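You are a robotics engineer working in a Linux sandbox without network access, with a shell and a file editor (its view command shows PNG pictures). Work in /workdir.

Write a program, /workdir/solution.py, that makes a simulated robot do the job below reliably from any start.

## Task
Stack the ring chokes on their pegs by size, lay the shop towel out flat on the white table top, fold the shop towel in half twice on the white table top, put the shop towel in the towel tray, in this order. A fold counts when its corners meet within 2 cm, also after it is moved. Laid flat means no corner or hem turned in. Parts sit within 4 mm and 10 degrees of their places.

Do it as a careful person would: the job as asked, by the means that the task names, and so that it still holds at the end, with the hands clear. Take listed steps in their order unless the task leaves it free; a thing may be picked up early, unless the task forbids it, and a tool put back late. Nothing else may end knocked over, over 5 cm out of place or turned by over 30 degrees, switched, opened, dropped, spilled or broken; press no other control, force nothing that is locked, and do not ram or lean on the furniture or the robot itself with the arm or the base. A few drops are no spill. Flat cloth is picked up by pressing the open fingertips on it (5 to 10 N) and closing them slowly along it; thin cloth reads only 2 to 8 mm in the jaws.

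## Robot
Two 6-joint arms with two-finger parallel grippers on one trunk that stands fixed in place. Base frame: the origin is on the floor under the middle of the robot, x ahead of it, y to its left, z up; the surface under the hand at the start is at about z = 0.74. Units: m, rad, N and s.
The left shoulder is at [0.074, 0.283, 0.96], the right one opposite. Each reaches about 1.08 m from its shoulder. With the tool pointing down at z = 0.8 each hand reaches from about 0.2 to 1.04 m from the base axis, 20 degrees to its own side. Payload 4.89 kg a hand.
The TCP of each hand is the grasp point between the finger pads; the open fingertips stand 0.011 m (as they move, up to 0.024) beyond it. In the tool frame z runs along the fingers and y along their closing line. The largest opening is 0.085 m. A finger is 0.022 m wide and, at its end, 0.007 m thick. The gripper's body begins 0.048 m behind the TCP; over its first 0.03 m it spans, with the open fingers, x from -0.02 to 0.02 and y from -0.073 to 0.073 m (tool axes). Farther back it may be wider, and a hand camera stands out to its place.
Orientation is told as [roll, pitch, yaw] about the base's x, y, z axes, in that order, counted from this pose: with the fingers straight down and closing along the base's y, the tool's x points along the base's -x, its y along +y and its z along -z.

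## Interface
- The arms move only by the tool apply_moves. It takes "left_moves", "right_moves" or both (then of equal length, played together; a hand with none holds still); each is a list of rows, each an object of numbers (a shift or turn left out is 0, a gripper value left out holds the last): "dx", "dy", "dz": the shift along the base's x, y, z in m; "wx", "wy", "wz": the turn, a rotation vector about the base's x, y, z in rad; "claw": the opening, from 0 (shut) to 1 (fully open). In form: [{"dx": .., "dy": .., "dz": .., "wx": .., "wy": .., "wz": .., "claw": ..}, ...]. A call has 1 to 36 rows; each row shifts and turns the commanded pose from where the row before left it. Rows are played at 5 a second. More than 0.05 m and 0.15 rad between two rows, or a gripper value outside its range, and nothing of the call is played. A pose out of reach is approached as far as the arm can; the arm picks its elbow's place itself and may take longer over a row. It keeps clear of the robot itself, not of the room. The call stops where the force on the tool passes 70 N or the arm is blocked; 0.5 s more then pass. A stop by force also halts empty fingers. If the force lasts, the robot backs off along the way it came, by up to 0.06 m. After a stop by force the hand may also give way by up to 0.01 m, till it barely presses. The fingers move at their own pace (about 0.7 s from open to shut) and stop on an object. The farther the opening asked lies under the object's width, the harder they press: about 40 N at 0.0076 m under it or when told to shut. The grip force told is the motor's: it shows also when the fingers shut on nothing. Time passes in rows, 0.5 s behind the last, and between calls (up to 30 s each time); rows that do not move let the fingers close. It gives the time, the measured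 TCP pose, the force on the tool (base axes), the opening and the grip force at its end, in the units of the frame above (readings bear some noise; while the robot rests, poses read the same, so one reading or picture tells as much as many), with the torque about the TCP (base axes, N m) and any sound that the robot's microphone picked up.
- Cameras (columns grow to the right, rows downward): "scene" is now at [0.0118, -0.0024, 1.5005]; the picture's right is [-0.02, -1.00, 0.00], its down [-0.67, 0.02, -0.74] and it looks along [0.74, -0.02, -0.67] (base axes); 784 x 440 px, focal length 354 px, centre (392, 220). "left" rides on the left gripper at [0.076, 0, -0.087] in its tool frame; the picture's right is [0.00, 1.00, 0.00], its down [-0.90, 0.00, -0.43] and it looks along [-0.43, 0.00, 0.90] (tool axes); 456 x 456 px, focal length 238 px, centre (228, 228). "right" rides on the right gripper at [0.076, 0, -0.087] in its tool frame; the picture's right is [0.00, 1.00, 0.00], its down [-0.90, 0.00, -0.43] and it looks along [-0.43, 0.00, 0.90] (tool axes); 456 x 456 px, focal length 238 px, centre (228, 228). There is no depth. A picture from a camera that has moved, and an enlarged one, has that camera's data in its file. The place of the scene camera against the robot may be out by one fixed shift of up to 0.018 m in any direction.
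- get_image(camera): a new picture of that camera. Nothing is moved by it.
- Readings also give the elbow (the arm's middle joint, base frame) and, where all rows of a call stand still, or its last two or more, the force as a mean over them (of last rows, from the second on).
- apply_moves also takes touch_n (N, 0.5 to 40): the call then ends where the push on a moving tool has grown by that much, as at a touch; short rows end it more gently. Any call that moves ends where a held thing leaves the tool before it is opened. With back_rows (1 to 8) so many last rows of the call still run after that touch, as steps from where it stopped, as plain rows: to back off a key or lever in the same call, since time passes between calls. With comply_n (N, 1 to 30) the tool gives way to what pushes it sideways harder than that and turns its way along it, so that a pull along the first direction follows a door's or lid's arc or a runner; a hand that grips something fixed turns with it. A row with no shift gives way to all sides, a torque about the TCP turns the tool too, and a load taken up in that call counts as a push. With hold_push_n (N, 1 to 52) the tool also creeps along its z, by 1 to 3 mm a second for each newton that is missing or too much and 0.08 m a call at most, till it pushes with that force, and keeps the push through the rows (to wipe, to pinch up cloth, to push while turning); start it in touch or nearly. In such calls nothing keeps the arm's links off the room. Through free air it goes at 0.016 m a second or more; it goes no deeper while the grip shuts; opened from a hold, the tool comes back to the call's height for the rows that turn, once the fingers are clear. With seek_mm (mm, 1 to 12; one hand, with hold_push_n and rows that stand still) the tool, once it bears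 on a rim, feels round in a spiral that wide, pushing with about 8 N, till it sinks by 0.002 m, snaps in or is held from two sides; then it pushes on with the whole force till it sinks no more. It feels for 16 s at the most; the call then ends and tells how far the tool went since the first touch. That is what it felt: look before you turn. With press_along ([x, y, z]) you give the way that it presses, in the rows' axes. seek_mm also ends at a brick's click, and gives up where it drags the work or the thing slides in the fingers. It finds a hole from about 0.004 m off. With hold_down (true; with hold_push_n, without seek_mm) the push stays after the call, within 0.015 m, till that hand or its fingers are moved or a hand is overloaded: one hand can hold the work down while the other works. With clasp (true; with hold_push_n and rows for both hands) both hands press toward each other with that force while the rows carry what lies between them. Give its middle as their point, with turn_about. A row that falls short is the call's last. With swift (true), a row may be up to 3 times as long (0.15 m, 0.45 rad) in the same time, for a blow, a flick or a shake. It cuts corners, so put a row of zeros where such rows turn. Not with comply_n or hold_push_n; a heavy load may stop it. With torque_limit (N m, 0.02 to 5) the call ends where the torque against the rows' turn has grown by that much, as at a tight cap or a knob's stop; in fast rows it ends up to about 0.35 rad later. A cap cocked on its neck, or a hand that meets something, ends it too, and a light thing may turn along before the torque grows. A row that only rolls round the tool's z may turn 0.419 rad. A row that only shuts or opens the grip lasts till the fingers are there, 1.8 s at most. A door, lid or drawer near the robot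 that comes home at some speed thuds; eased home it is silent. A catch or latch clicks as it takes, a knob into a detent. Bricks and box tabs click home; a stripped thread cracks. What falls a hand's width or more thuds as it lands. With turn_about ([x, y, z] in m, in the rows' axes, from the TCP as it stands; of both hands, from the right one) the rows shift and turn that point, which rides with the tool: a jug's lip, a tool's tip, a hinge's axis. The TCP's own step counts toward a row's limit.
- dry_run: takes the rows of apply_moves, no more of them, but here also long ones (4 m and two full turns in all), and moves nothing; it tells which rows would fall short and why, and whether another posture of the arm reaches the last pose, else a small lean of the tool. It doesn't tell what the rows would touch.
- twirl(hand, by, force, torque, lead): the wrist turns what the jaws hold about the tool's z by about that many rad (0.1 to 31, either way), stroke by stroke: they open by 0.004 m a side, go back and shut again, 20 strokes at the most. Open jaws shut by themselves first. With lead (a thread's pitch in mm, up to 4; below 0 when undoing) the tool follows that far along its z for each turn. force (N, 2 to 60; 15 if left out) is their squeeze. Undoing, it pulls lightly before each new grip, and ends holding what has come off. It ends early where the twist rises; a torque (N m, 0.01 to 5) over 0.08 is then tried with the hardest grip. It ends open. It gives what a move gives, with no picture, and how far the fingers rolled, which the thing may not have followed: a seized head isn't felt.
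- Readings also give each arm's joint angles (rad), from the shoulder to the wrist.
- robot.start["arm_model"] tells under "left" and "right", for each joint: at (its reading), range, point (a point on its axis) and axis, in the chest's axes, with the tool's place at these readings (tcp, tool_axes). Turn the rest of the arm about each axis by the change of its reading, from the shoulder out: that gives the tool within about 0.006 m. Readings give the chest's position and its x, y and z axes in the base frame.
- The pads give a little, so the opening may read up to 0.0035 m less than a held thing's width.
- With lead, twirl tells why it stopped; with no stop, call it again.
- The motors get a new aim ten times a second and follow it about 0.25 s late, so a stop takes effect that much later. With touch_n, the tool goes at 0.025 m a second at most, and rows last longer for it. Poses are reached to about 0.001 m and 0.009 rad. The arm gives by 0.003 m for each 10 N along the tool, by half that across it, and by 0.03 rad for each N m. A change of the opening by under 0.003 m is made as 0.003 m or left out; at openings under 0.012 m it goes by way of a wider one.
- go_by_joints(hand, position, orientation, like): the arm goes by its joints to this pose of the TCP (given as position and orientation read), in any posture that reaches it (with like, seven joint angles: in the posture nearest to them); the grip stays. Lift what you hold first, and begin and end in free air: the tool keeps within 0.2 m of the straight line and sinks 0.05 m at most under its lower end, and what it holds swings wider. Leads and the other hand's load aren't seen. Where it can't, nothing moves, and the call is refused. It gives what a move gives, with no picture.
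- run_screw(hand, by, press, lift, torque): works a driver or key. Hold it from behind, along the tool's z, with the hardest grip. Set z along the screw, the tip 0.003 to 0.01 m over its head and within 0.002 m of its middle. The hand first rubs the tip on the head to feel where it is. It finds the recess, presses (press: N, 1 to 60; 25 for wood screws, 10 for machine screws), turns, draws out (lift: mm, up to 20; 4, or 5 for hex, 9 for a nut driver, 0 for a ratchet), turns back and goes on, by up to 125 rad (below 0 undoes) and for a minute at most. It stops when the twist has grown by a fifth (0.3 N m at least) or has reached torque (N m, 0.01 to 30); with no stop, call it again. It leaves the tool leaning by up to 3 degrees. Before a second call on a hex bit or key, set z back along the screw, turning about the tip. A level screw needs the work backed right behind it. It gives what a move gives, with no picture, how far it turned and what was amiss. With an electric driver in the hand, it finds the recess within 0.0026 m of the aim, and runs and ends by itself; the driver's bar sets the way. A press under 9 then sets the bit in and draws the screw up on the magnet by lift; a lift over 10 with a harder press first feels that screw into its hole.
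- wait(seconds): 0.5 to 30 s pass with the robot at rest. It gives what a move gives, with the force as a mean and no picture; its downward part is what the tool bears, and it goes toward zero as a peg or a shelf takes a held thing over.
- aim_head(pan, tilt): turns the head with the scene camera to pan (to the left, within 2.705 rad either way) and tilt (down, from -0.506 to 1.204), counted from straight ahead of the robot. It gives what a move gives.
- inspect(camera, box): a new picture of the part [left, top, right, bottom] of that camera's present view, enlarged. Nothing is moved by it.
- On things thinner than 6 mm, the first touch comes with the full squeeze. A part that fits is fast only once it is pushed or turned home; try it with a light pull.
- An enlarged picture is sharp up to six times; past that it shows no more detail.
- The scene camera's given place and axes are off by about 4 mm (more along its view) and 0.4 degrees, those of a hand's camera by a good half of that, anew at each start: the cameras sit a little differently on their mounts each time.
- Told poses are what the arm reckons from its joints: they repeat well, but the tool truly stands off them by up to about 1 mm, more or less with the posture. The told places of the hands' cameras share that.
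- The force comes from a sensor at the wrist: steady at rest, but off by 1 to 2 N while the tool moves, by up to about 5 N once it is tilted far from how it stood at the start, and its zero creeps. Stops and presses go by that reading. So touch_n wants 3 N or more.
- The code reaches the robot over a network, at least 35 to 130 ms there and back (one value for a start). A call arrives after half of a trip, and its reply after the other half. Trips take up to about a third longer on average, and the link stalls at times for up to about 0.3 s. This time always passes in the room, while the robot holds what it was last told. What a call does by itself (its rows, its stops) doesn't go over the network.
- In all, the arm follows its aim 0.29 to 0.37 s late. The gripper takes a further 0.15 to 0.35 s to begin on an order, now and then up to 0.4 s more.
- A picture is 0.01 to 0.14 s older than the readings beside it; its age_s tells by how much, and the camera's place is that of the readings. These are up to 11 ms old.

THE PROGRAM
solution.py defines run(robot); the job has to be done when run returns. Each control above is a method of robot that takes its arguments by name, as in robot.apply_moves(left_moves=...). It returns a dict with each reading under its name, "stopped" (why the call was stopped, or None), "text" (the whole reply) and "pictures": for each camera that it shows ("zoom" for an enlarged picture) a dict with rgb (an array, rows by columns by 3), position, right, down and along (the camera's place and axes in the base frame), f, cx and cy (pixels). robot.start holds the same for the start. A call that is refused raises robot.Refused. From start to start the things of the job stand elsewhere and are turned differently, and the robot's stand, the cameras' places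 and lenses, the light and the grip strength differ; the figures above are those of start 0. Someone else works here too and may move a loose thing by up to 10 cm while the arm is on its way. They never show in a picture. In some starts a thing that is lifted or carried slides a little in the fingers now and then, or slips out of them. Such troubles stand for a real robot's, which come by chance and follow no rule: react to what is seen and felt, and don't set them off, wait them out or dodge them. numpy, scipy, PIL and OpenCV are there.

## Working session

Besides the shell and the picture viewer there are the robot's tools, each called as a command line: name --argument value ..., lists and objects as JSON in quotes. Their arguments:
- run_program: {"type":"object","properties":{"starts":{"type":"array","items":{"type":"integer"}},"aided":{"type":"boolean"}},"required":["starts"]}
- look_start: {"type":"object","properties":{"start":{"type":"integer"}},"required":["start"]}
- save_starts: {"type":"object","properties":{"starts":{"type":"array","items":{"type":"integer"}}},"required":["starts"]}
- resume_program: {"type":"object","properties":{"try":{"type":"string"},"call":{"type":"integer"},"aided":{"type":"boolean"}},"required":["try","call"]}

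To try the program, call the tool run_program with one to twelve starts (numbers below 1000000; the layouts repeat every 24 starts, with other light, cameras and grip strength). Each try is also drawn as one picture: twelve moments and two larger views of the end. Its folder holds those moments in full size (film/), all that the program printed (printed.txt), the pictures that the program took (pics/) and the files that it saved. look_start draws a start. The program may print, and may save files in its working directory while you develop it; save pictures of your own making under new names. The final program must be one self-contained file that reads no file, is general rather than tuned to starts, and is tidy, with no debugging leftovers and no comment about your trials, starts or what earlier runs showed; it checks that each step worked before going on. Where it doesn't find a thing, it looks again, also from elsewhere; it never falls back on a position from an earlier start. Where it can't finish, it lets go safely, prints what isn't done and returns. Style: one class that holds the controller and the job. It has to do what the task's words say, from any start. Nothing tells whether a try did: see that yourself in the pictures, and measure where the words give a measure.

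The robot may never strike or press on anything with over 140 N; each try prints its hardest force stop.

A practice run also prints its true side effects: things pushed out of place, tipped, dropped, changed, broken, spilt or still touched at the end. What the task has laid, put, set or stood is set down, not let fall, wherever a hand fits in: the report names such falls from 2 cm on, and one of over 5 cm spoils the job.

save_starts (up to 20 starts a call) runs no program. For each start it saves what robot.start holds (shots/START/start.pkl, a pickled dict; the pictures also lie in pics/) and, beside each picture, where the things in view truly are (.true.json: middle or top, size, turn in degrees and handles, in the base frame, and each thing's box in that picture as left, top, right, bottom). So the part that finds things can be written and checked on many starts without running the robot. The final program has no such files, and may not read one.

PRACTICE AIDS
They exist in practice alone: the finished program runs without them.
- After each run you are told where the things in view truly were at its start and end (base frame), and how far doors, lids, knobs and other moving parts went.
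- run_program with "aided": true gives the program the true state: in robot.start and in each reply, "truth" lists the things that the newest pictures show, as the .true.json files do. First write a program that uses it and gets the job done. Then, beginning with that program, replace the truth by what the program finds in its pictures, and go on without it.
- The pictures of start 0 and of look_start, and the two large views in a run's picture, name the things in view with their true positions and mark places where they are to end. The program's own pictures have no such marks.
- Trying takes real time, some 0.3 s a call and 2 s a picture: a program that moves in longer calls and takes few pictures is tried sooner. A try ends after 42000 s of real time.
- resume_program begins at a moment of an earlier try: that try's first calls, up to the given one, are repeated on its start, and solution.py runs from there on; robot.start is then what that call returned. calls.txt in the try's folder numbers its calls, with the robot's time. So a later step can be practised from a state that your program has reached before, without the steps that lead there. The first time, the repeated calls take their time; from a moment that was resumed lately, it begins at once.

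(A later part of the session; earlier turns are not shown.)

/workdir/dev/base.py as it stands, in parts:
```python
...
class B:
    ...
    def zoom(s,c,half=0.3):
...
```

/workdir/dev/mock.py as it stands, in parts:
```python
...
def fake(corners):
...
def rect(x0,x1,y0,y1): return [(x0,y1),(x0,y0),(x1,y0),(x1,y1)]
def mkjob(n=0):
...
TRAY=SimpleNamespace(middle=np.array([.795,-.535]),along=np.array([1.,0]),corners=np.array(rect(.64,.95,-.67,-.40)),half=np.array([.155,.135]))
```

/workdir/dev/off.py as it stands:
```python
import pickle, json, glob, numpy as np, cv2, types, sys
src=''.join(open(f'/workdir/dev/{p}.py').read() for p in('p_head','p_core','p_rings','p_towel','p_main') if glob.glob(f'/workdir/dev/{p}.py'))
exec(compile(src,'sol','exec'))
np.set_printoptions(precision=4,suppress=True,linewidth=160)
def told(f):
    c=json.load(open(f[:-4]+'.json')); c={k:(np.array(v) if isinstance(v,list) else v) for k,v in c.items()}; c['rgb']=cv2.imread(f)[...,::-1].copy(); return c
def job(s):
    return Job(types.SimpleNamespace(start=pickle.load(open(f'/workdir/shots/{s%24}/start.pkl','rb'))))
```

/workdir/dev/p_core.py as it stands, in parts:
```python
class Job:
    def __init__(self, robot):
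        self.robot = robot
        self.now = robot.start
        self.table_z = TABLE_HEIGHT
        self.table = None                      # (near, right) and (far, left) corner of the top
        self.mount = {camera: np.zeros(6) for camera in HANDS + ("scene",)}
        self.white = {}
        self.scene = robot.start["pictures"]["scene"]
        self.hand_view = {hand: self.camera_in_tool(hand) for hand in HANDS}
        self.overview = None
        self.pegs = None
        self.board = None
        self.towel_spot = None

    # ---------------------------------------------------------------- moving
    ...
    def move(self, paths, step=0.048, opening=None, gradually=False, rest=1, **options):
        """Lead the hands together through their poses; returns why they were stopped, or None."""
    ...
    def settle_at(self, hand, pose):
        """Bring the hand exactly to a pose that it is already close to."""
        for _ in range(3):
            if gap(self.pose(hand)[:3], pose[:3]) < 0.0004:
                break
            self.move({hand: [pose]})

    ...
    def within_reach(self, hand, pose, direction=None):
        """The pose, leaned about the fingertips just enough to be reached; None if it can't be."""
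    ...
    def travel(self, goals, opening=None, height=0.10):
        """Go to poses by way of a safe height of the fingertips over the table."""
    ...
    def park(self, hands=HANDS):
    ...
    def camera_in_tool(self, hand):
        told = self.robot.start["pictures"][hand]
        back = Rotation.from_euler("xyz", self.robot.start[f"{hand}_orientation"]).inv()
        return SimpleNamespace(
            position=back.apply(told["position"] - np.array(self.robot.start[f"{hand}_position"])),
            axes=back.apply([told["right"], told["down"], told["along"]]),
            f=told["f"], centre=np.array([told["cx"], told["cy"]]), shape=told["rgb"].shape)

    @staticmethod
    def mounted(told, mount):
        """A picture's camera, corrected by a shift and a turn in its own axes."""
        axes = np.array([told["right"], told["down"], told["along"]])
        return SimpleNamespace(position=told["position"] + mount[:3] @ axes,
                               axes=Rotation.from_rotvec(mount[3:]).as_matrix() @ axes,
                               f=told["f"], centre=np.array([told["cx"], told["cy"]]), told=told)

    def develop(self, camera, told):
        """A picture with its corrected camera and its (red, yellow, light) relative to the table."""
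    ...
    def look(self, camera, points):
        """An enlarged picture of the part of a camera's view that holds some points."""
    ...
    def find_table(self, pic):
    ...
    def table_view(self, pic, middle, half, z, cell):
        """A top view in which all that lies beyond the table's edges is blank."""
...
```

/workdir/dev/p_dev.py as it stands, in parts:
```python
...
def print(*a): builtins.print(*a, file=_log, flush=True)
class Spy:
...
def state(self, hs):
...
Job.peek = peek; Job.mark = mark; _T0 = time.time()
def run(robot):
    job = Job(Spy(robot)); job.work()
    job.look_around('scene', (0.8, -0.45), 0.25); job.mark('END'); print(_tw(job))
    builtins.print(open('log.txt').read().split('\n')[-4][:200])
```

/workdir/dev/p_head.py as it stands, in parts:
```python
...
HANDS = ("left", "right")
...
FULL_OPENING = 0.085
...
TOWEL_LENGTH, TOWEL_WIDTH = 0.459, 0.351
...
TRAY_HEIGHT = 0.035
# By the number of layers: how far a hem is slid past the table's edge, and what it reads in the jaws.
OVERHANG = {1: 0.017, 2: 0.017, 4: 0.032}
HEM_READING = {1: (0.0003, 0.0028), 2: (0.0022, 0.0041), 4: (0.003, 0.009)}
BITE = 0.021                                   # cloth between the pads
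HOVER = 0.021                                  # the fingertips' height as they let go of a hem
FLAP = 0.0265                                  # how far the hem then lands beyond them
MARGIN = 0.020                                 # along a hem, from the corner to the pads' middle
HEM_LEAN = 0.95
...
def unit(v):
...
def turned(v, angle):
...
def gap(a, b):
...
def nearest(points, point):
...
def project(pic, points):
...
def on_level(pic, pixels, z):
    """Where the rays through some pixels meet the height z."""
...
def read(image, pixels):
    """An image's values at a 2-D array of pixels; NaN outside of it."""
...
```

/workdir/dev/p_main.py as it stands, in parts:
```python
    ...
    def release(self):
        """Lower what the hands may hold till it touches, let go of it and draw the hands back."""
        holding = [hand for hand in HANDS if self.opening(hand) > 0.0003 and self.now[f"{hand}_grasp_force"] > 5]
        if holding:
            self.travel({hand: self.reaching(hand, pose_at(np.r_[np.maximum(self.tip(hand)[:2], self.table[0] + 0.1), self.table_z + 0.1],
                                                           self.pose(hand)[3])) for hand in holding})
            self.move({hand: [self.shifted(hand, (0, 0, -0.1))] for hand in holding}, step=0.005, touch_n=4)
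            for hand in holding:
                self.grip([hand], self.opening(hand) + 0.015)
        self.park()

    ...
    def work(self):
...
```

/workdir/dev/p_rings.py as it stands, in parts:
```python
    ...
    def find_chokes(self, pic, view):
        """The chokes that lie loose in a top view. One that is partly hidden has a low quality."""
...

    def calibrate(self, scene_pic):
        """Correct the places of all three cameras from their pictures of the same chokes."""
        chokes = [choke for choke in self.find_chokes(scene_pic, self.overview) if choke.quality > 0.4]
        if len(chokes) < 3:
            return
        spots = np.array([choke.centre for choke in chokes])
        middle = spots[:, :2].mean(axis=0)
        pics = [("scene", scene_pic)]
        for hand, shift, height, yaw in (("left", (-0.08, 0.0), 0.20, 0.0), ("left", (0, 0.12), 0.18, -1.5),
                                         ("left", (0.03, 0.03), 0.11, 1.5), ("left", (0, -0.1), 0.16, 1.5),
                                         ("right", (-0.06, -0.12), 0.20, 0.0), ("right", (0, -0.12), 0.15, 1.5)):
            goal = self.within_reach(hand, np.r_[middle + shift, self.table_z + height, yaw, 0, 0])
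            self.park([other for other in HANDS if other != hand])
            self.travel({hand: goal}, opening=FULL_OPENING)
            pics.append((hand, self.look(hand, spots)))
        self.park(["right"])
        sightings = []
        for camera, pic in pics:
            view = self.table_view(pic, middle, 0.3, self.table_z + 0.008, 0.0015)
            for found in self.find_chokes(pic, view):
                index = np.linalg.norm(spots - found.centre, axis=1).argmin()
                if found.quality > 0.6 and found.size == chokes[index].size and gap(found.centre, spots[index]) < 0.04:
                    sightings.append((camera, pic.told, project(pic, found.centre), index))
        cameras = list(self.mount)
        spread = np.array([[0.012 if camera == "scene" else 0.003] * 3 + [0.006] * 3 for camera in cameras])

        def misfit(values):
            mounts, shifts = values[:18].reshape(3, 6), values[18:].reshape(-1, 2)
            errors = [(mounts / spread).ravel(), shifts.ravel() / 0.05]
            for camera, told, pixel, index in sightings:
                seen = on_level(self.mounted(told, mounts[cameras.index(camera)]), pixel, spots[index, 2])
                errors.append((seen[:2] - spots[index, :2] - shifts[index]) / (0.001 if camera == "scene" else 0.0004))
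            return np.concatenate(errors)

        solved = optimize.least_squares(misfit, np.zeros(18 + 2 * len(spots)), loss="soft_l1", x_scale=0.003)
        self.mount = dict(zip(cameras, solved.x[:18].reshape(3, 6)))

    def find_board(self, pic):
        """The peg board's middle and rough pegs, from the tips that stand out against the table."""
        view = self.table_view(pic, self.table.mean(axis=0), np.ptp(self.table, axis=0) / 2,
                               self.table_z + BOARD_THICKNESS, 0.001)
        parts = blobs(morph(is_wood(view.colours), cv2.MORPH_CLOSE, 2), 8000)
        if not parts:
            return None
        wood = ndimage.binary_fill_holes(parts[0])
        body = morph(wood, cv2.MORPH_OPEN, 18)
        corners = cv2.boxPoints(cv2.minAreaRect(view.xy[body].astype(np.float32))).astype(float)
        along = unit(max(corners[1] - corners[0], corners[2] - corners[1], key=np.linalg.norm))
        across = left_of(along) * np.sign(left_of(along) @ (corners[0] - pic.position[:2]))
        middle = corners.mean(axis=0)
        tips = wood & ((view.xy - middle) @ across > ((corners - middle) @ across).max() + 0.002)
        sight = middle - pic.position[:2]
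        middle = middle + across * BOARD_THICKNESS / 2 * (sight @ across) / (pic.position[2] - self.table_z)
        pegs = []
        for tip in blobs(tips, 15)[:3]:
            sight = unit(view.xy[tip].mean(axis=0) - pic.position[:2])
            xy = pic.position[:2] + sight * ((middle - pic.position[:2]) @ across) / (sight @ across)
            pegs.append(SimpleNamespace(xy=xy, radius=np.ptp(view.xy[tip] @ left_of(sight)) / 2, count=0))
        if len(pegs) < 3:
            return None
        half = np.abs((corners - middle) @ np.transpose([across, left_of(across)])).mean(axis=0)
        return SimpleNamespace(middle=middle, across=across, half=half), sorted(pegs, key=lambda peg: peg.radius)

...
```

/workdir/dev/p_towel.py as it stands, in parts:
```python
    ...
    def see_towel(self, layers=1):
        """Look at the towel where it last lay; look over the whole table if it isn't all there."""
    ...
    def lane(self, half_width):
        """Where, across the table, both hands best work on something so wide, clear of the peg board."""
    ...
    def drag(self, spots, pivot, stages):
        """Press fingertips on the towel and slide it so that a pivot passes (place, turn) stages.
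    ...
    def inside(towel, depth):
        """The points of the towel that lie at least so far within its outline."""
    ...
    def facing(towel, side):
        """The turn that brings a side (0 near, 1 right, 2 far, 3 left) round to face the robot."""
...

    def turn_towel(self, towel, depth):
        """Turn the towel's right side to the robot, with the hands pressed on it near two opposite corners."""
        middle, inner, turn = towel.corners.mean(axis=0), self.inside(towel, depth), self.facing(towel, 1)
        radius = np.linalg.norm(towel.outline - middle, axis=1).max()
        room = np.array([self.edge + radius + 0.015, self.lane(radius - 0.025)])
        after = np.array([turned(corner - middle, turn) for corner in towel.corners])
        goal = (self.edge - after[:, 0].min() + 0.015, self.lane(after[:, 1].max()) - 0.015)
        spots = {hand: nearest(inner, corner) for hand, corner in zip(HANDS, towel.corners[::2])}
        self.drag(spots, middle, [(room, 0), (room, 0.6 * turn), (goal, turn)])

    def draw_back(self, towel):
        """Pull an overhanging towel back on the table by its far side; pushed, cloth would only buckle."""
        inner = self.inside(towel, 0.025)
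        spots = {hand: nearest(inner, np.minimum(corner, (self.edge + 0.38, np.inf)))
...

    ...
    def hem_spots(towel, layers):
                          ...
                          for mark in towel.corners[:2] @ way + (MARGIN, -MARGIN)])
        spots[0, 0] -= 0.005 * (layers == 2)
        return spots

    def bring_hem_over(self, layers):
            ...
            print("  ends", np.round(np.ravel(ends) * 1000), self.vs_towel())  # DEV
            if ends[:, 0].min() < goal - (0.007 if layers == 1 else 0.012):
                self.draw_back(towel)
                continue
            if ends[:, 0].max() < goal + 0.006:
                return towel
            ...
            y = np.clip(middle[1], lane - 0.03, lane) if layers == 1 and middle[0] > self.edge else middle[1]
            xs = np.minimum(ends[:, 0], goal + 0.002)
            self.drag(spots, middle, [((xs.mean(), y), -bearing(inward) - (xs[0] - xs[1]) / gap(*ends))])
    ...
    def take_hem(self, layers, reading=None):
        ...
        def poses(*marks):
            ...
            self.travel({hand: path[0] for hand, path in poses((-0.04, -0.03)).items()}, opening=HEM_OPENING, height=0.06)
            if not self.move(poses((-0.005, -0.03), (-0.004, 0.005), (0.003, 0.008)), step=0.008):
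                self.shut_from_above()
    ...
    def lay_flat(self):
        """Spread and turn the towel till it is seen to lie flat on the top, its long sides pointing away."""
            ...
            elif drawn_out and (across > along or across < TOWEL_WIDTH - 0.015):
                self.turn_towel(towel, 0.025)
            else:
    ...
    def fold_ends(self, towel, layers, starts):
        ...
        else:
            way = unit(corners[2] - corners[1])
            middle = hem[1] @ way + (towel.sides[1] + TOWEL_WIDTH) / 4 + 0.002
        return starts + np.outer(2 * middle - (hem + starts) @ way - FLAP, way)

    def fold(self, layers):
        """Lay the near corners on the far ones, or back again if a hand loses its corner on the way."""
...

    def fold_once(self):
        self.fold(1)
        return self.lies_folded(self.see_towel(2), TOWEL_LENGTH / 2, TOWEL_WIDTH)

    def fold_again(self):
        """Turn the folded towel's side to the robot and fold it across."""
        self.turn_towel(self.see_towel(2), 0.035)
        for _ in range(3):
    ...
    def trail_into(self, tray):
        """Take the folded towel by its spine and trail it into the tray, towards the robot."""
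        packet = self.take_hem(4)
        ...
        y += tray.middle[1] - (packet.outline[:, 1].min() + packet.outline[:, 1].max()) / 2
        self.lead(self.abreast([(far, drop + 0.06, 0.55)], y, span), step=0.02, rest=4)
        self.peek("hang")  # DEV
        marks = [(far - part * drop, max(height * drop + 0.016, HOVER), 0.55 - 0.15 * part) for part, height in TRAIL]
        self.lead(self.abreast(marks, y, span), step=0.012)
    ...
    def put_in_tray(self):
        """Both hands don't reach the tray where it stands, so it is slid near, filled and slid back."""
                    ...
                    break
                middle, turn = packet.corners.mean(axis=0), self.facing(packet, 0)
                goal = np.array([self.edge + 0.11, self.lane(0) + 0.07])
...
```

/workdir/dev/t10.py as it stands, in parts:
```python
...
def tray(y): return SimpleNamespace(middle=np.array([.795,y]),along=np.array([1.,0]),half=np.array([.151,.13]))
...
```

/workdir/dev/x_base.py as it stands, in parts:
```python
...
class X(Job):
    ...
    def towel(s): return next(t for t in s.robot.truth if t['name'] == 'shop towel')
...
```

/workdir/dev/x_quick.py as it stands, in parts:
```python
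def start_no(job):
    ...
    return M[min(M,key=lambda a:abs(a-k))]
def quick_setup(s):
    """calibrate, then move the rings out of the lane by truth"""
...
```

```bash
cd /workdir; cp dev/p_rings.py dev/old_rings_r25.py; python3 - <<'E'
import re
def sub(path, old, new):
    s=open(path).read(); assert s.count(old)==1, (path, old, s.count(old)); open(path,'w').write(s.replace(old,new))
R,T,H='dev/p_rings.py','dev/p_towel.py','dev/p_head.py'
s=open(R).read()
a=s.index('    def calibrate('); b=s.index('    def find_board(')
s=s[:a]+'''    def calibrate(self, scene_pic):
        """Correct the places of the head's and the left hand's camera from their pictures of the same chokes."""
        chokes = [choke for choke in self.find_chokes(scene_pic, self.overview) if choke.quality > 0.4]
        if len(chokes) < 3:
            return
        spots = np.array([choke.centre for choke in chokes])
        middle = spots[:, :2].mean(axis=0)
        pics = [scene_pic]
        for shift, height, yaw in CALIBRATION_VIEWS:
            goal = self.within_reach("left", np.r_[middle + shift, self.table_z + height, yaw, 0, 0])
            self.travel({"left": goal}, opening=FULL_OPENING)
            pics.append(self.look("left", spots))
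        sightings = []
        for number, pic in enumerate(pics):
            view = self.table_view(pic, middle, 0.3, self.table_z + 0.008, 0.0015)
            for found in self.find_chokes(pic, view):
                index = np.linalg.norm(spots - found.centre, axis=1).argmin()
                if found.quality > 0.6 and found.size == chokes[index].size and gap(found.centre, spots[index]) < 0.04:
                    sightings.append((number, project(pic, found.centre), index))
        # Unknown are the mounts of both cameras, the arm's small error in each view and the chokes' places.
        spread = np.repeat((0.009, 0.006, 0.002, 0.004, 0.0005, 0.05), (3, 3, 3, 3, 3 * len(CALIBRATION_VIEWS), 2 * len(spots)))

        def misfit(scaled):
            scene, left, arm, shifts = np.split(scaled * spread, (6, 12, -2 * len(spots)))
            mounts = [scene] + [left + np.r_[error, 0, 0, 0] for error in arm.reshape(-1, 3)]
            lenses = [self.mounted(pic.told, mount) for pic, mount in zip(pics, mounts)]
            places = spots[:, :2] + shifts.reshape(-1, 2)
            errors = [on_level(lenses[number], pixel, spots[index, 2])[:2] - places[index] for number, pixel, index in sightings]
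            return np.r_[scaled, np.ravel(errors) / 0.00045]

        solved = optimize.least_squares(misfit, np.zeros(len(spread)), loss="soft_l1").x * spread
        self.mount.update(scene=solved[:6], left=solved[6:12])
        print("calibrated", len(sightings), np.bincount([s[0] for s in sightings]), np.round(solved[:12] * 1000, 1))  # DEV

'''+s[b:]
open(R,'w').write(s)

sub(H,'''# By the number of layers: how far a hem is slid past the table's edge, and what it reads in the jaws.
OVERHANG = {1: 0.017, 2: 0.017, 4: 0.032}
HEM_READING = {1: (0.0003, 0.0028), 2: (0.0022, 0.0041), 4: (0.003, 0.009)}
BITE = 0.021                                   # cloth between the pads
HOVER = 0.021                                  # the fingertips' height as they let go of a hem
FLAP = 0.0265                                  # how far the hem then lands beyond them
''','''# Where the left hand looks at the chokes from: (shift from their middle, height, yaw).
CALIBRATION_VIEWS = (((0, 0.12), 0.18, -1.5), ((0, -0.2), 0.24, -1.5), ((-0.1, -0.22), 0.24, 0), ((-0.06, 0.2), 0.2, 0),
                     ((0, 0.12), 0.18, 1.5), ((0, -0.15), 0.24, 1.5), ((0, 0), 0.12, 1.5))
# By the number of layers: how far a hem is slid past the table's edge, how far the lower finger
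# is then slid under it (a single layer would buckle), and what it reads in the jaws.
OVERHANG = {1: 0.020, 2: 0.023, 4: 0.025}
SCOOP = {1: 0.0, 2: 0.006, 4: 0.006}
HEM_READING = {1: (0.0003, 0.0028), 2: (0.0018, 0.0045), 4: (0.0028, 0.009)}
BITE = 0.018                                   # cloth between the pads
HOVER = 0.021                                  # the fingertips' height as they let go of a hem
SPRING = 0.0155                                # how far the cloth then springs on as it straightens
TRAY_LEAN = 0.7
''')
sub('dev/p_core.py','''        self.towel_spot = None
''','''        self.tray = None
        self.edge = self.felt_edge = None      # the table's near edge, as seen and as felt
        self.towel_spot = None
        self.hem_end = 0                       # in the second fold the hems lie left (0) or right (1)
''')
s=open(T).read()
a=s.index('    def turn_towel('); b=s.index('    def draw_back(')
s=s[:a]+'''    def turn_towel(self, towel, side, depth):
        """Turn the towel's right (1) or left (3) side to the robot, with the hands pressed on opposite corners."""
        middle, turn = towel.corners.mean(axis=0), self.facing(towel, side)
        free = np.array([self.tray.corners[:, 1].max(), self.board.middle[1] - self.board.half[1]])
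        radius = np.linalg.norm(towel.outline - middle, axis=1).max()
        room = np.array([self.edge + radius + 0.015, max(self.lane(radius - 0.025), free.mean())])
        after = np.array([turned(corner - middle, turn) for corner in towel.corners])
        goal = (self.edge - after[:, 0].min() + 0.015, self.lane(after[:, 1].max()) - 0.015)
        inner = self.inside(towel, depth)
        inner = inner[np.linalg.norm(inner - middle, axis=1) < np.ptp(free) / 2 - 0.035]
        corners = towel.corners[[0, 2] if side == 1 else [3, 1]]
        spots = {hand: nearest(inner, corner) for hand, corner in zip(HANDS, corners)}
        self.drag(spots, middle, [(room, 0), (room, 0.6 * turn), (goal, turn)])

'''+s[b:]
open(T,'w').write(s)
sub(T,'''    @staticmethod
    def hem_spots(towel, layers):''','''    def hem_spots(self, towel, layers):''')
sub(T,"spots[0, 0] -= 0.005 * (layers == 2)","spots[1 - self.hem_end, 0] -= 0.005 * (layers == 2)")
sub(T,"if ends[:, 0].min() < goal - (0.007 if layers == 1 else 0.012):","if ends[:, 0].min() < goal - 0.01:")
sub(T,"if ends[:, 0].max() < goal + 0.006:","if ends[:, 0].max() < goal + 0.005:")
sub(T,"xs = np.minimum(ends[:, 0], goal + 0.002)","xs = np.minimum(ends[:, 0], goal)")
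sub(T,"""            if not self.move(poses((-0.005, -0.03), (-0.004, 0.005), (0.003, 0.008)), step=0.008):""",
"""            scooped = (SCOOP[layers] - 0.004, 0.4 * SCOOP[layers] + 0.005)
            if not self.move(poses((-0.005, -0.03), (-0.004, 0.005), scooped), step=0.008):""")
sub(T,"self.turn_towel(towel, 0.025)","self.turn_towel(towel, 1, 0.025)")
sub(T,'''            way = unit(corners[2] - corners[1])
            middle = hem[1] @ way + (towel.sides[1] + TOWEL_WIDTH) / 4 + 0.002
        return starts + np.outer(2 * middle - (hem + starts) @ way - FLAP, way)
''','''            side = corners[3 - self.hem_end] - corners[self.hem_end]
            way = unit(side)
            middle = hem[self.hem_end] @ way + (np.linalg.norm(side) + TOWEL_WIDTH) / 4 + 0.002
        return starts + np.outer(2 * (middle - starts @ way) - SPRING, way)
''')
sub(T,'''    def fold_once(self):
        self.fold(1)
''','''    def fold_once(self):
        """Fold the flat towel. It is a little skew, so one side of its upper half falls short of the lower."""
        corners = self.see_towel().corners
        self.hem_end = int(gap(*corners[::2]) > gap(*corners[1::2]))
        self.fold(1)
''')
sub(T,'''        """Turn the folded towel's side to the robot and fold it across."""
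        self.turn_towel(self.see_towel(2), 0.035)''','''        """Turn the side that falls short to the robot and fold it across; the inner layer gains as it is folded."""
        self.turn_towel(self.see_towel(2), 3 - 2 * self.hem_end, 0.035)''')
sub(T,"Take the folded towel by its spine and trail","Take the folded towel by its open side and trail")
sub(T,"[(far, drop + 0.06, 0.55)]","[(far, drop + 0.06, TRAY_LEAN)]")
sub(T,"HOVER), 0.55 - 0.15 * part) for","HOVER), TRAY_LEAN) for")
sub(T,'''            for _ in range(3):
                packet = self.see_towel(4)''','''            for open_side in (2, 0, 0):
                packet = self.see_towel(4)''')
sub(T,"self.facing(packet, 0)","self.facing(packet, open_side)")
E
cat >> dev/p_dev.py <<'E'
E
python3 - <<'E'
s=open('/workdir/dev/p_dev.py').read()
M=open('/workdir/dev/x_quick.py').read().split('def quick_setup')[0]
s=s.replace("def run(robot):\n    job = Job(Spy(robot)); job.work()", M.strip()+"\ndef variant(job): pass\ndef run(robot):\n    job = Job(Spy(robot)); variant(job); job.work()")
open('/workdir/dev/p_dev.py','w').write(s)
E
tail -12 dev/p_dev.py | cut -c1-200; grep -n "BITE\|FLAP" dev/p_*.py
```

```text
    print(tag, self.state([]), round(time.time() - _T0), self.vs_towel())
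    pickle.dump({k: v for k, v in self.__dict__.items() if k not in ('robot', 'overview', 'now')} | {'start': {k: self.robot.start[k] for k in ('arm_model', 'chest position')}}, open('state.pkl', 'wb'
Job.peek = peek; Job.mark = mark; _T0 = time.time()
def start_no(job):
    M={0.68195853: 0, 0.55486599: 1, 0.61155852: 2, 0.57885576: 3, 0.56176049: 4, 0.55285867: 5, 0.5183513: 6, 0.54235302: 7, 0.67415687: 8, 0.64956822: 9, 0.63737033: 10, 0.57556285: 11, 0.69096143: 
    s=job.robot.start; k=s['left_position'][0]+s['right_position'][0]*1e-4
    return M[min(M,key=lambda a:abs(a-k))]
def variant(job): pass
def run(robot):
    job = Job(Spy(robot)); variant(job); job.work()
    job.look_around('scene', (0.8, -0.45), 0.25); job.mark('END'); print(_tw(job))
    builtins.print(open('log.txt').read().split('\n')[-4][:200])
dev/p_head.py:40:BITE = 0.018                                   # cloth between the pads
dev/p_towel.py:316:        drop = (TOWEL_LENGTH if span < TOWEL_WIDTH else TOWEL_WIDTH) - BITE
dev/p_towel.py:411:        drop, far = packet.sides[1] - BITE, tray.middle[0] + tray.half[0] - 0.035
```

```bash
cd /workdir; cat > dev/v26.py <<'E'
def variant(job):
    global TRAY_LEAN
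    n = start_no(job)
    if n in (1, 3, 5, 7, 17): SCOOP[1] = 0.003
    if n in (2, 3, 6, 7): TRAY_LEAN = 0.45
    if n in (4, 5, 6, 7, 15): SCOOP[2] = SCOOP[4] = 0.002
    print('variant', n, SCOOP, TRAY_LEAN)
E
bash dev/mk.sh v26.py
cat > dev/t10.py <<'E'
from mock import *
j=mkjob(); j.robot.verbose=len(sys.argv)>1; j.park(); j.tray=TRAY; j.edge=j.felt_edge=.59; j.robot.n=0; j.vs_tray=lambda:''
j.peek=lambda tag,*a:print('  ',tag,j.state(HANDS))
for h in HANDS: j.robot.st[h+'_grasp_force']=0
def seq(*T):
    T=list(T); j.see_towel=lambda *a:fake(T.pop(0))
def sh(x0,x1,y0,y1): return [(x0,y1),(x0,y0),(x1,y0+.016),(x1,y1+.016)]
seq(rect(.64,.96,-.25,0),rect(.64,.96,-.25,0),rect(.55,.89,-.25,0),rect(.6,.92,-.25,0),rect(.57,.89,-.25,0),rect(.64,.99,-.33,.1),rect(.61,1.03,-.25,.1),rect(.61,1.03,-.25,.1),rect(.57,1.0,-.25,.1),rect(.588,1.047,-.27,.08),rect(.6,1.058,-.25,.1)); print('F'); t=j.lay_flat()
seq(sh(.6,1.058,-.27,.08),sh(.6,1.058,-.27,.08),sh(.57,1.028,-.27,.08),rect(.80,1.031,-.25,.1)); print('fold1'); print(j.fold_once(), j.hem_end)
HEM_READING[2]=HEM_READING[4]=(0,1)
P=rect(.74,.92,-.14,.09)
seq(rect(.80,1.031,-.25,.1),rect(.61,.96,-.14,.09),rect(.61,.96,-.14,.09),rect(.568,.926,-.14,.09),P,P); print('fold2'); print(j.fold_again())
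def tray(y): return SimpleNamespace(middle=np.array([.795,y]),along=np.array([1.,0]),half=np.array([.151,.13]))
TT=[tray(-.535),tray(-.535),tray(-.215),tray(-.215),tray(-.215),tray(-.535)]; j.see_tray=lambda:TT.pop(0)
I=rect(.7,.88,-.33,-.1)
seq(P,rect(.61,.79,-.045,.185),rect(.565,.74,-.045,.185),I,I); print('tray'); print(j.put_in_tray())
print(j.now['t'])
E
cd dev; python3 t10.py | cut -c1-220
```

```text
built 1441 lines; all 96 called methods exist
F
  shape [-102. -141. -102. -141.] 0.5 [1. 1. 1. 1.] 0 
  ends [ 640.  -21.  640. -230.] 
  press l:[675, -21, 745] yaw-1.57 lean[0. 0.] r:[675, -230, 745] yaw1.57 lean[0. 0.] [np.float64(0.0), np.float64(0.0)]
  slid l:[605, 50, 745] yaw-1.57 lean[0. 0.] r:[605, -159, 745] yaw1.57 lean[0. 0.] None
  ends [ 550.  -21.  550. -230.] 
  draw back 0.055
  press l:[865, -25, 745] yaw-1.57 lean[ 0.16 -0.08] r:[865, -225, 745] yaw1.57 lean[0. 0.] [np.float64(0.0), np.float64(0.0)]
  slid l:[920, -25, 745] yaw-1.57 lean[ 0.16 -0.08] r:[920, -225, 745] yaw1.57 lean[0. 0.] None
  ends [ 600.  -21.  600. -230.] 
  press l:[635, -21, 745] yaw-1.57 lean[-0.  0.] r:[635, -230, 745] yaw1.57 lean[0. 0.] [np.float64(0.0), np.float64(0.0)]
  slid l:[605, 50, 745] yaw-1.57 lean[-0.  0.] r:[605, -159, 745] yaw1.57 lean[0. 0.] None
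  ends [ 570.  -21.  570. -230.] 
   take l:[586, -21, 745] yaw-1.57 lean[0.95 0.  ] r:[586, -230, 745] yaw1.57 lean[ 0.95 -0.  ]
  taut 0.479 3.0 0.0
   laid l:[963, 80, 762] yaw-1.57 lean[0.18 0.  ] r:[963, -395, 761] yaw1.57 lean[-0. -0.]
  shape [  78. -111.   78. -111.] 0.939 [1. 1. 1. 1.] 0 
  press l:[668, 65, 745] yaw-0.78 lean[ 0.34 -0.13] r:[961, -296, 745] yaw2.36 lean[0.21 0.02] [np.float64(0.0), np.float64(0.0)]
  slid l:[1000, 58, 745] yaw-2.36 lean[ 0.34 -0.13] r:[638, -235, 745] yaw0.78 lean[0.21 0.02] None
  shape [ -2. -41.  -2. -41.] 0.917 [1. 1. 1. 1.] 0 
  ends [ 610.   79.  610. -230.] 
  press l:[645, 79, 745] yaw-1.57 lean[ 0. -0.] r:[645, -230, 745] yaw1.57 lean[ 0. -0.] [np.float64(0.0), np.float64(0.0)]
  slid l:[605, 79, 745] yaw-1.57 lean[ 0. -0.] r:[605, -230, 745] yaw1.57 lean[ 0. -0.] None
  ends [ 570.   79.  570. -230.] 
   take l:[586, 79, 745] yaw-1.57 lean[ 0.95 -0.  ] r:[586, -230, 745] yaw1.57 lean[0.95 0.  ]
  taut 0.479 2.0 1.0
   laid l:[963, 80, 762] yaw-1.57 lean[0.18 0.  ] r:[963, -397, 761] yaw1.57 lean[0. 0.]
  shape [-2. -2. -2. -2.] 1.002 [1. 1. 1. 1.] 0 
  draw back 0.017
  press l:[969, 55, 745] yaw-1.57 lean[ 0.28 -0.11] r:[970, -245, 745] yaw1.57 lean[0.09 0.02] [np.float64(0.0), np.float64(0.0)]
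  slid l:[986, 55, 745] yaw-1.57 lean[ 0.28 -0.11] r:[987, -245, 745] yaw1.57 lean[0.09 0.02] None
  shape [-2. -3. -2. -3.] 1.0 [1. 1. 1. 1.] 0 
fold1
  ends [ 600.   59.  600. -249.] 
  press l:[635, 59, 745] yaw-1.57 lean[0. 0.] r:[635, -249, 745] yaw1.57 lean[ 0. -0.] [np.float64(0.0), np.float64(0.0)]
  slid l:[605, 59, 745] yaw-1.57 lean[0. 0.] r:[605, -249, 745] yaw1.57 lean[ 0. -0.] None
  ends [ 570.   59.  570. -249.] 
   take l:[586, 59, 745] yaw-1.57 lean[0.95 0.  ] r:[586, -249, 745] yaw1.57 lean[ 0.95 -0.  ]
  plan [ 989.   70. 1003. -242.  571.   79.  571. -270. 1027. -253. 1027.   95.    0.]
   over l:[989, 70, 765] yaw-1.57 lean[0.33 0.  ] r:[1003, -242, 764] yaw1.57 lean[ 0.15 -0.  ]
  folded [-2. -1. -2. -1.] 1.011 [1. 1. 1. 1.] 0  
True 0
fold2
  press l:[996, 65, 745] yaw-2.36 lean[ 0.31 -0.12] r:[836, -215, 745] yaw0.79 lean[0. 0.] [np.float64(0.0), np.float64(0.0)]
  slid l:[639, 51, 745] yaw-0.79 lean[ 0.31 -0.12] r:[920, -110, 745] yaw2.36 lean[-0.  0.] None
  folded [-0. -3. -1. -3.] 1.006 [1. 1. 1. 1.] 0  
  ends [ 610.   69.  605. -120.] 
  press l:[647, 68, 745] yaw-1.58 lean[0. 0.] r:[642, -121, 745] yaw1.56 lean[ 0. -0.] [np.float64(0.0), np.float64(0.0)]
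  slid l:[604, 69, 745] yaw-1.56 lean[0. 0.] r:[604, -120, 745] yaw1.58 lean[ 0. -0.] None
  ends [ 568.   69.  563. -120.] 
   take l:[592, 69, 747] yaw-1.57 lean[0.95 0.  ] r:[592, -120, 747] yaw1.57 lean[ 0.95 -0.  ]
  plan [ 886.   71.  886. -122.  569.   90.  569. -140.  925. -139.  925.   89.    0.]
   over l:[886, 71, 765] yaw-1.57 lean[0. 0.] r:[886, -122, 765] yaw1.57 lean[ 0. -0.]
  folded [  -0. -173.   -1. -173.] 0.519 [1. 1. 1. 1.] 0  
  folded [-0.  2. -1.  2.] 1.038 [1. 1. 1. 1.] 0  
True
tray
  folded [-0.  2. -1.  2.] 1.038 [1. 1. 1. 1.] 0  
  press r:[830, -25, 732] yaw1.57 lean[ 0. -0.] [np.float64(0.0)]
  slid r:[700, 70, 732] yaw-1.57 lean[-0.  0.] None
  tray [ 795. -535.  151.  130.    0.] 
  tray [ 795. -215.  151.  130.    0.] 
  ends [610. 164. 610. -25.] 
  press l:[650, 164, 745] yaw-1.57 lean[-0. -0.] r:[650, -25, 745] yaw1.57 lean[ 0. -0.] [np.float64(0.0), np.float64(0.0)]
  slid l:[605, 164, 745] yaw-1.57 lean[-0. -0.] r:[605, -25, 745] yaw1.57 lean[ 0. -0.] None
  ends [564. 164. 564. -25.] 
   take l:[592, 164, 747] yaw-1.57 lean[0.95 0.  ] r:[592, -25, 747] yaw1.57 lean[0.95 0.  ]
   hang l:[911, -119, 960] yaw-1.57 lean[0.7 0. ] r:[911, -311, 960] yaw1.57 lean[ 0.7 -0. ]
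   in l:[755, -119, 766] yaw-1.57 lean[0.7 0. ] r:[755, -311, 766] yaw1.57 lean[ 0.7 -0. ]
  within [-56. -15.]
  folded [-0.  2. -1.  2.] 1.038 [1. 1. 1. 1.] 0  
  tray [ 795. -215.  151.  130.    0.] 
  tray [ 795. -535.  151.  130.    0.] 
True
360.40000000000003
```

```bash
cd /workdir/dev; ls ../runs/025_start35/pics | head -24; head -30 ../runs/025_start35/calls.txt | cut -c1-100
```

```text
000_left.json
000_left.png
000_right.json
000_right.png
000_scene.json
000_scene.png
004_scene.json
004_scene.png
005_zoom.json
005_zoom.png
010_zoom.json
010_zoom.png
013_zoom.json
013_zoom.png
015_zoom.json
015_zoom.png
018_zoom.json
018_zoom.png
020_zoom.json
020_zoom.png
024_zoom.json
024_zoom.png
027_zoom.json
027_zoom.png
1 2.7 s apply_moves
2 3.8 s aim_head
3 4.9 s wait
4 4.9 s get_image
5 5.1 s inspect
6 9.1 s apply_moves
7 11.7 s apply_moves
8 15.0 s apply_moves
9 15.1 s inspect
10 18.7 s apply_moves
11 18.8 s inspect
12 22.3 s apply_moves
13 22.4 s inspect
14 27.9 s apply_moves
15 28.0 s inspect
16 29.9 s apply_moves
17 30.0 s inspect
18 33.1 s apply_moves
19 37.4 s apply_moves
20 37.5 s inspect
21 41.0 s apply_moves
22 41.1 s inspect
23 45.6 s apply_moves
24 48.3 s inspect
25 48.9 s inspect
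26 52.8 s apply_moves
27 52.9 s inspect
28 55.6 s apply_moves
29 55.7 s inspect
30 58.4 s apply_moves
```

```bash
cd /workdir/dev; cat > t16.py <<'E'
from off import *
import time
d='/workdir/runs/025_start35/pics/'
j=job(35); j.scene=told(d+'004_scene.png'); j.table=j.find_table(j.develop('scene',j.scene))
pic=j.develop('scene',told(d+'010_zoom.png')) 
for n in ('005','010','013'): print(n,told(d+n+'_zoom.png')['position'])
F=sorted(glob.glob(d+'*zoom.png')); pic=j.develop('scene',told(F[1])); j.overview=j.table_view(pic,j.table.mean(0),np.ptp(j.table,axis=0)/2,.748,.002)
L=F[2:6]; j.travel=lambda *a,**k:None; j.look=lambda *a:j.develop('left',told(L.pop(0)))
CALIBRATION_VIEWS=CALIBRATION_VIEWS[:4]; j.calibrate.__func__.__globals__['CALIBRATION_VIEWS']=CALIBRATION_VIEWS
t=time.time(); j.calibrate(pic); print(time.time()-t); print(pickle.load(open('/workdir/runs/025_start35/state.pkl','rb'))['mount'])
E
python3 t16.py
```

```text
005 [ 0.0109 -0.0002  1.4988]
010 [ 0.0109 -0.0002  1.4988]
013 [0.6059 0.2298 1.0276]
calibrated 33 [9 7 7 5 5] [ 6.  -4.9 -1.8 -5.  -2.  -2.9 -0.3  0.6  0.5 -1.8  0.8 -0.7]
1.7405846118927002
{'left': array([-0.0006,  0.0011, -0.0017, -0.0035,  0.0002,  0.0003]), 'right': array([-0.0014,  0.001 , -0.0023, -0.0006, -0.0013,  0.0043]), 'scene': array([ 0.0087, -0.0067, -0.0066, -0.0039, -0.0006, -0.0015])}
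```

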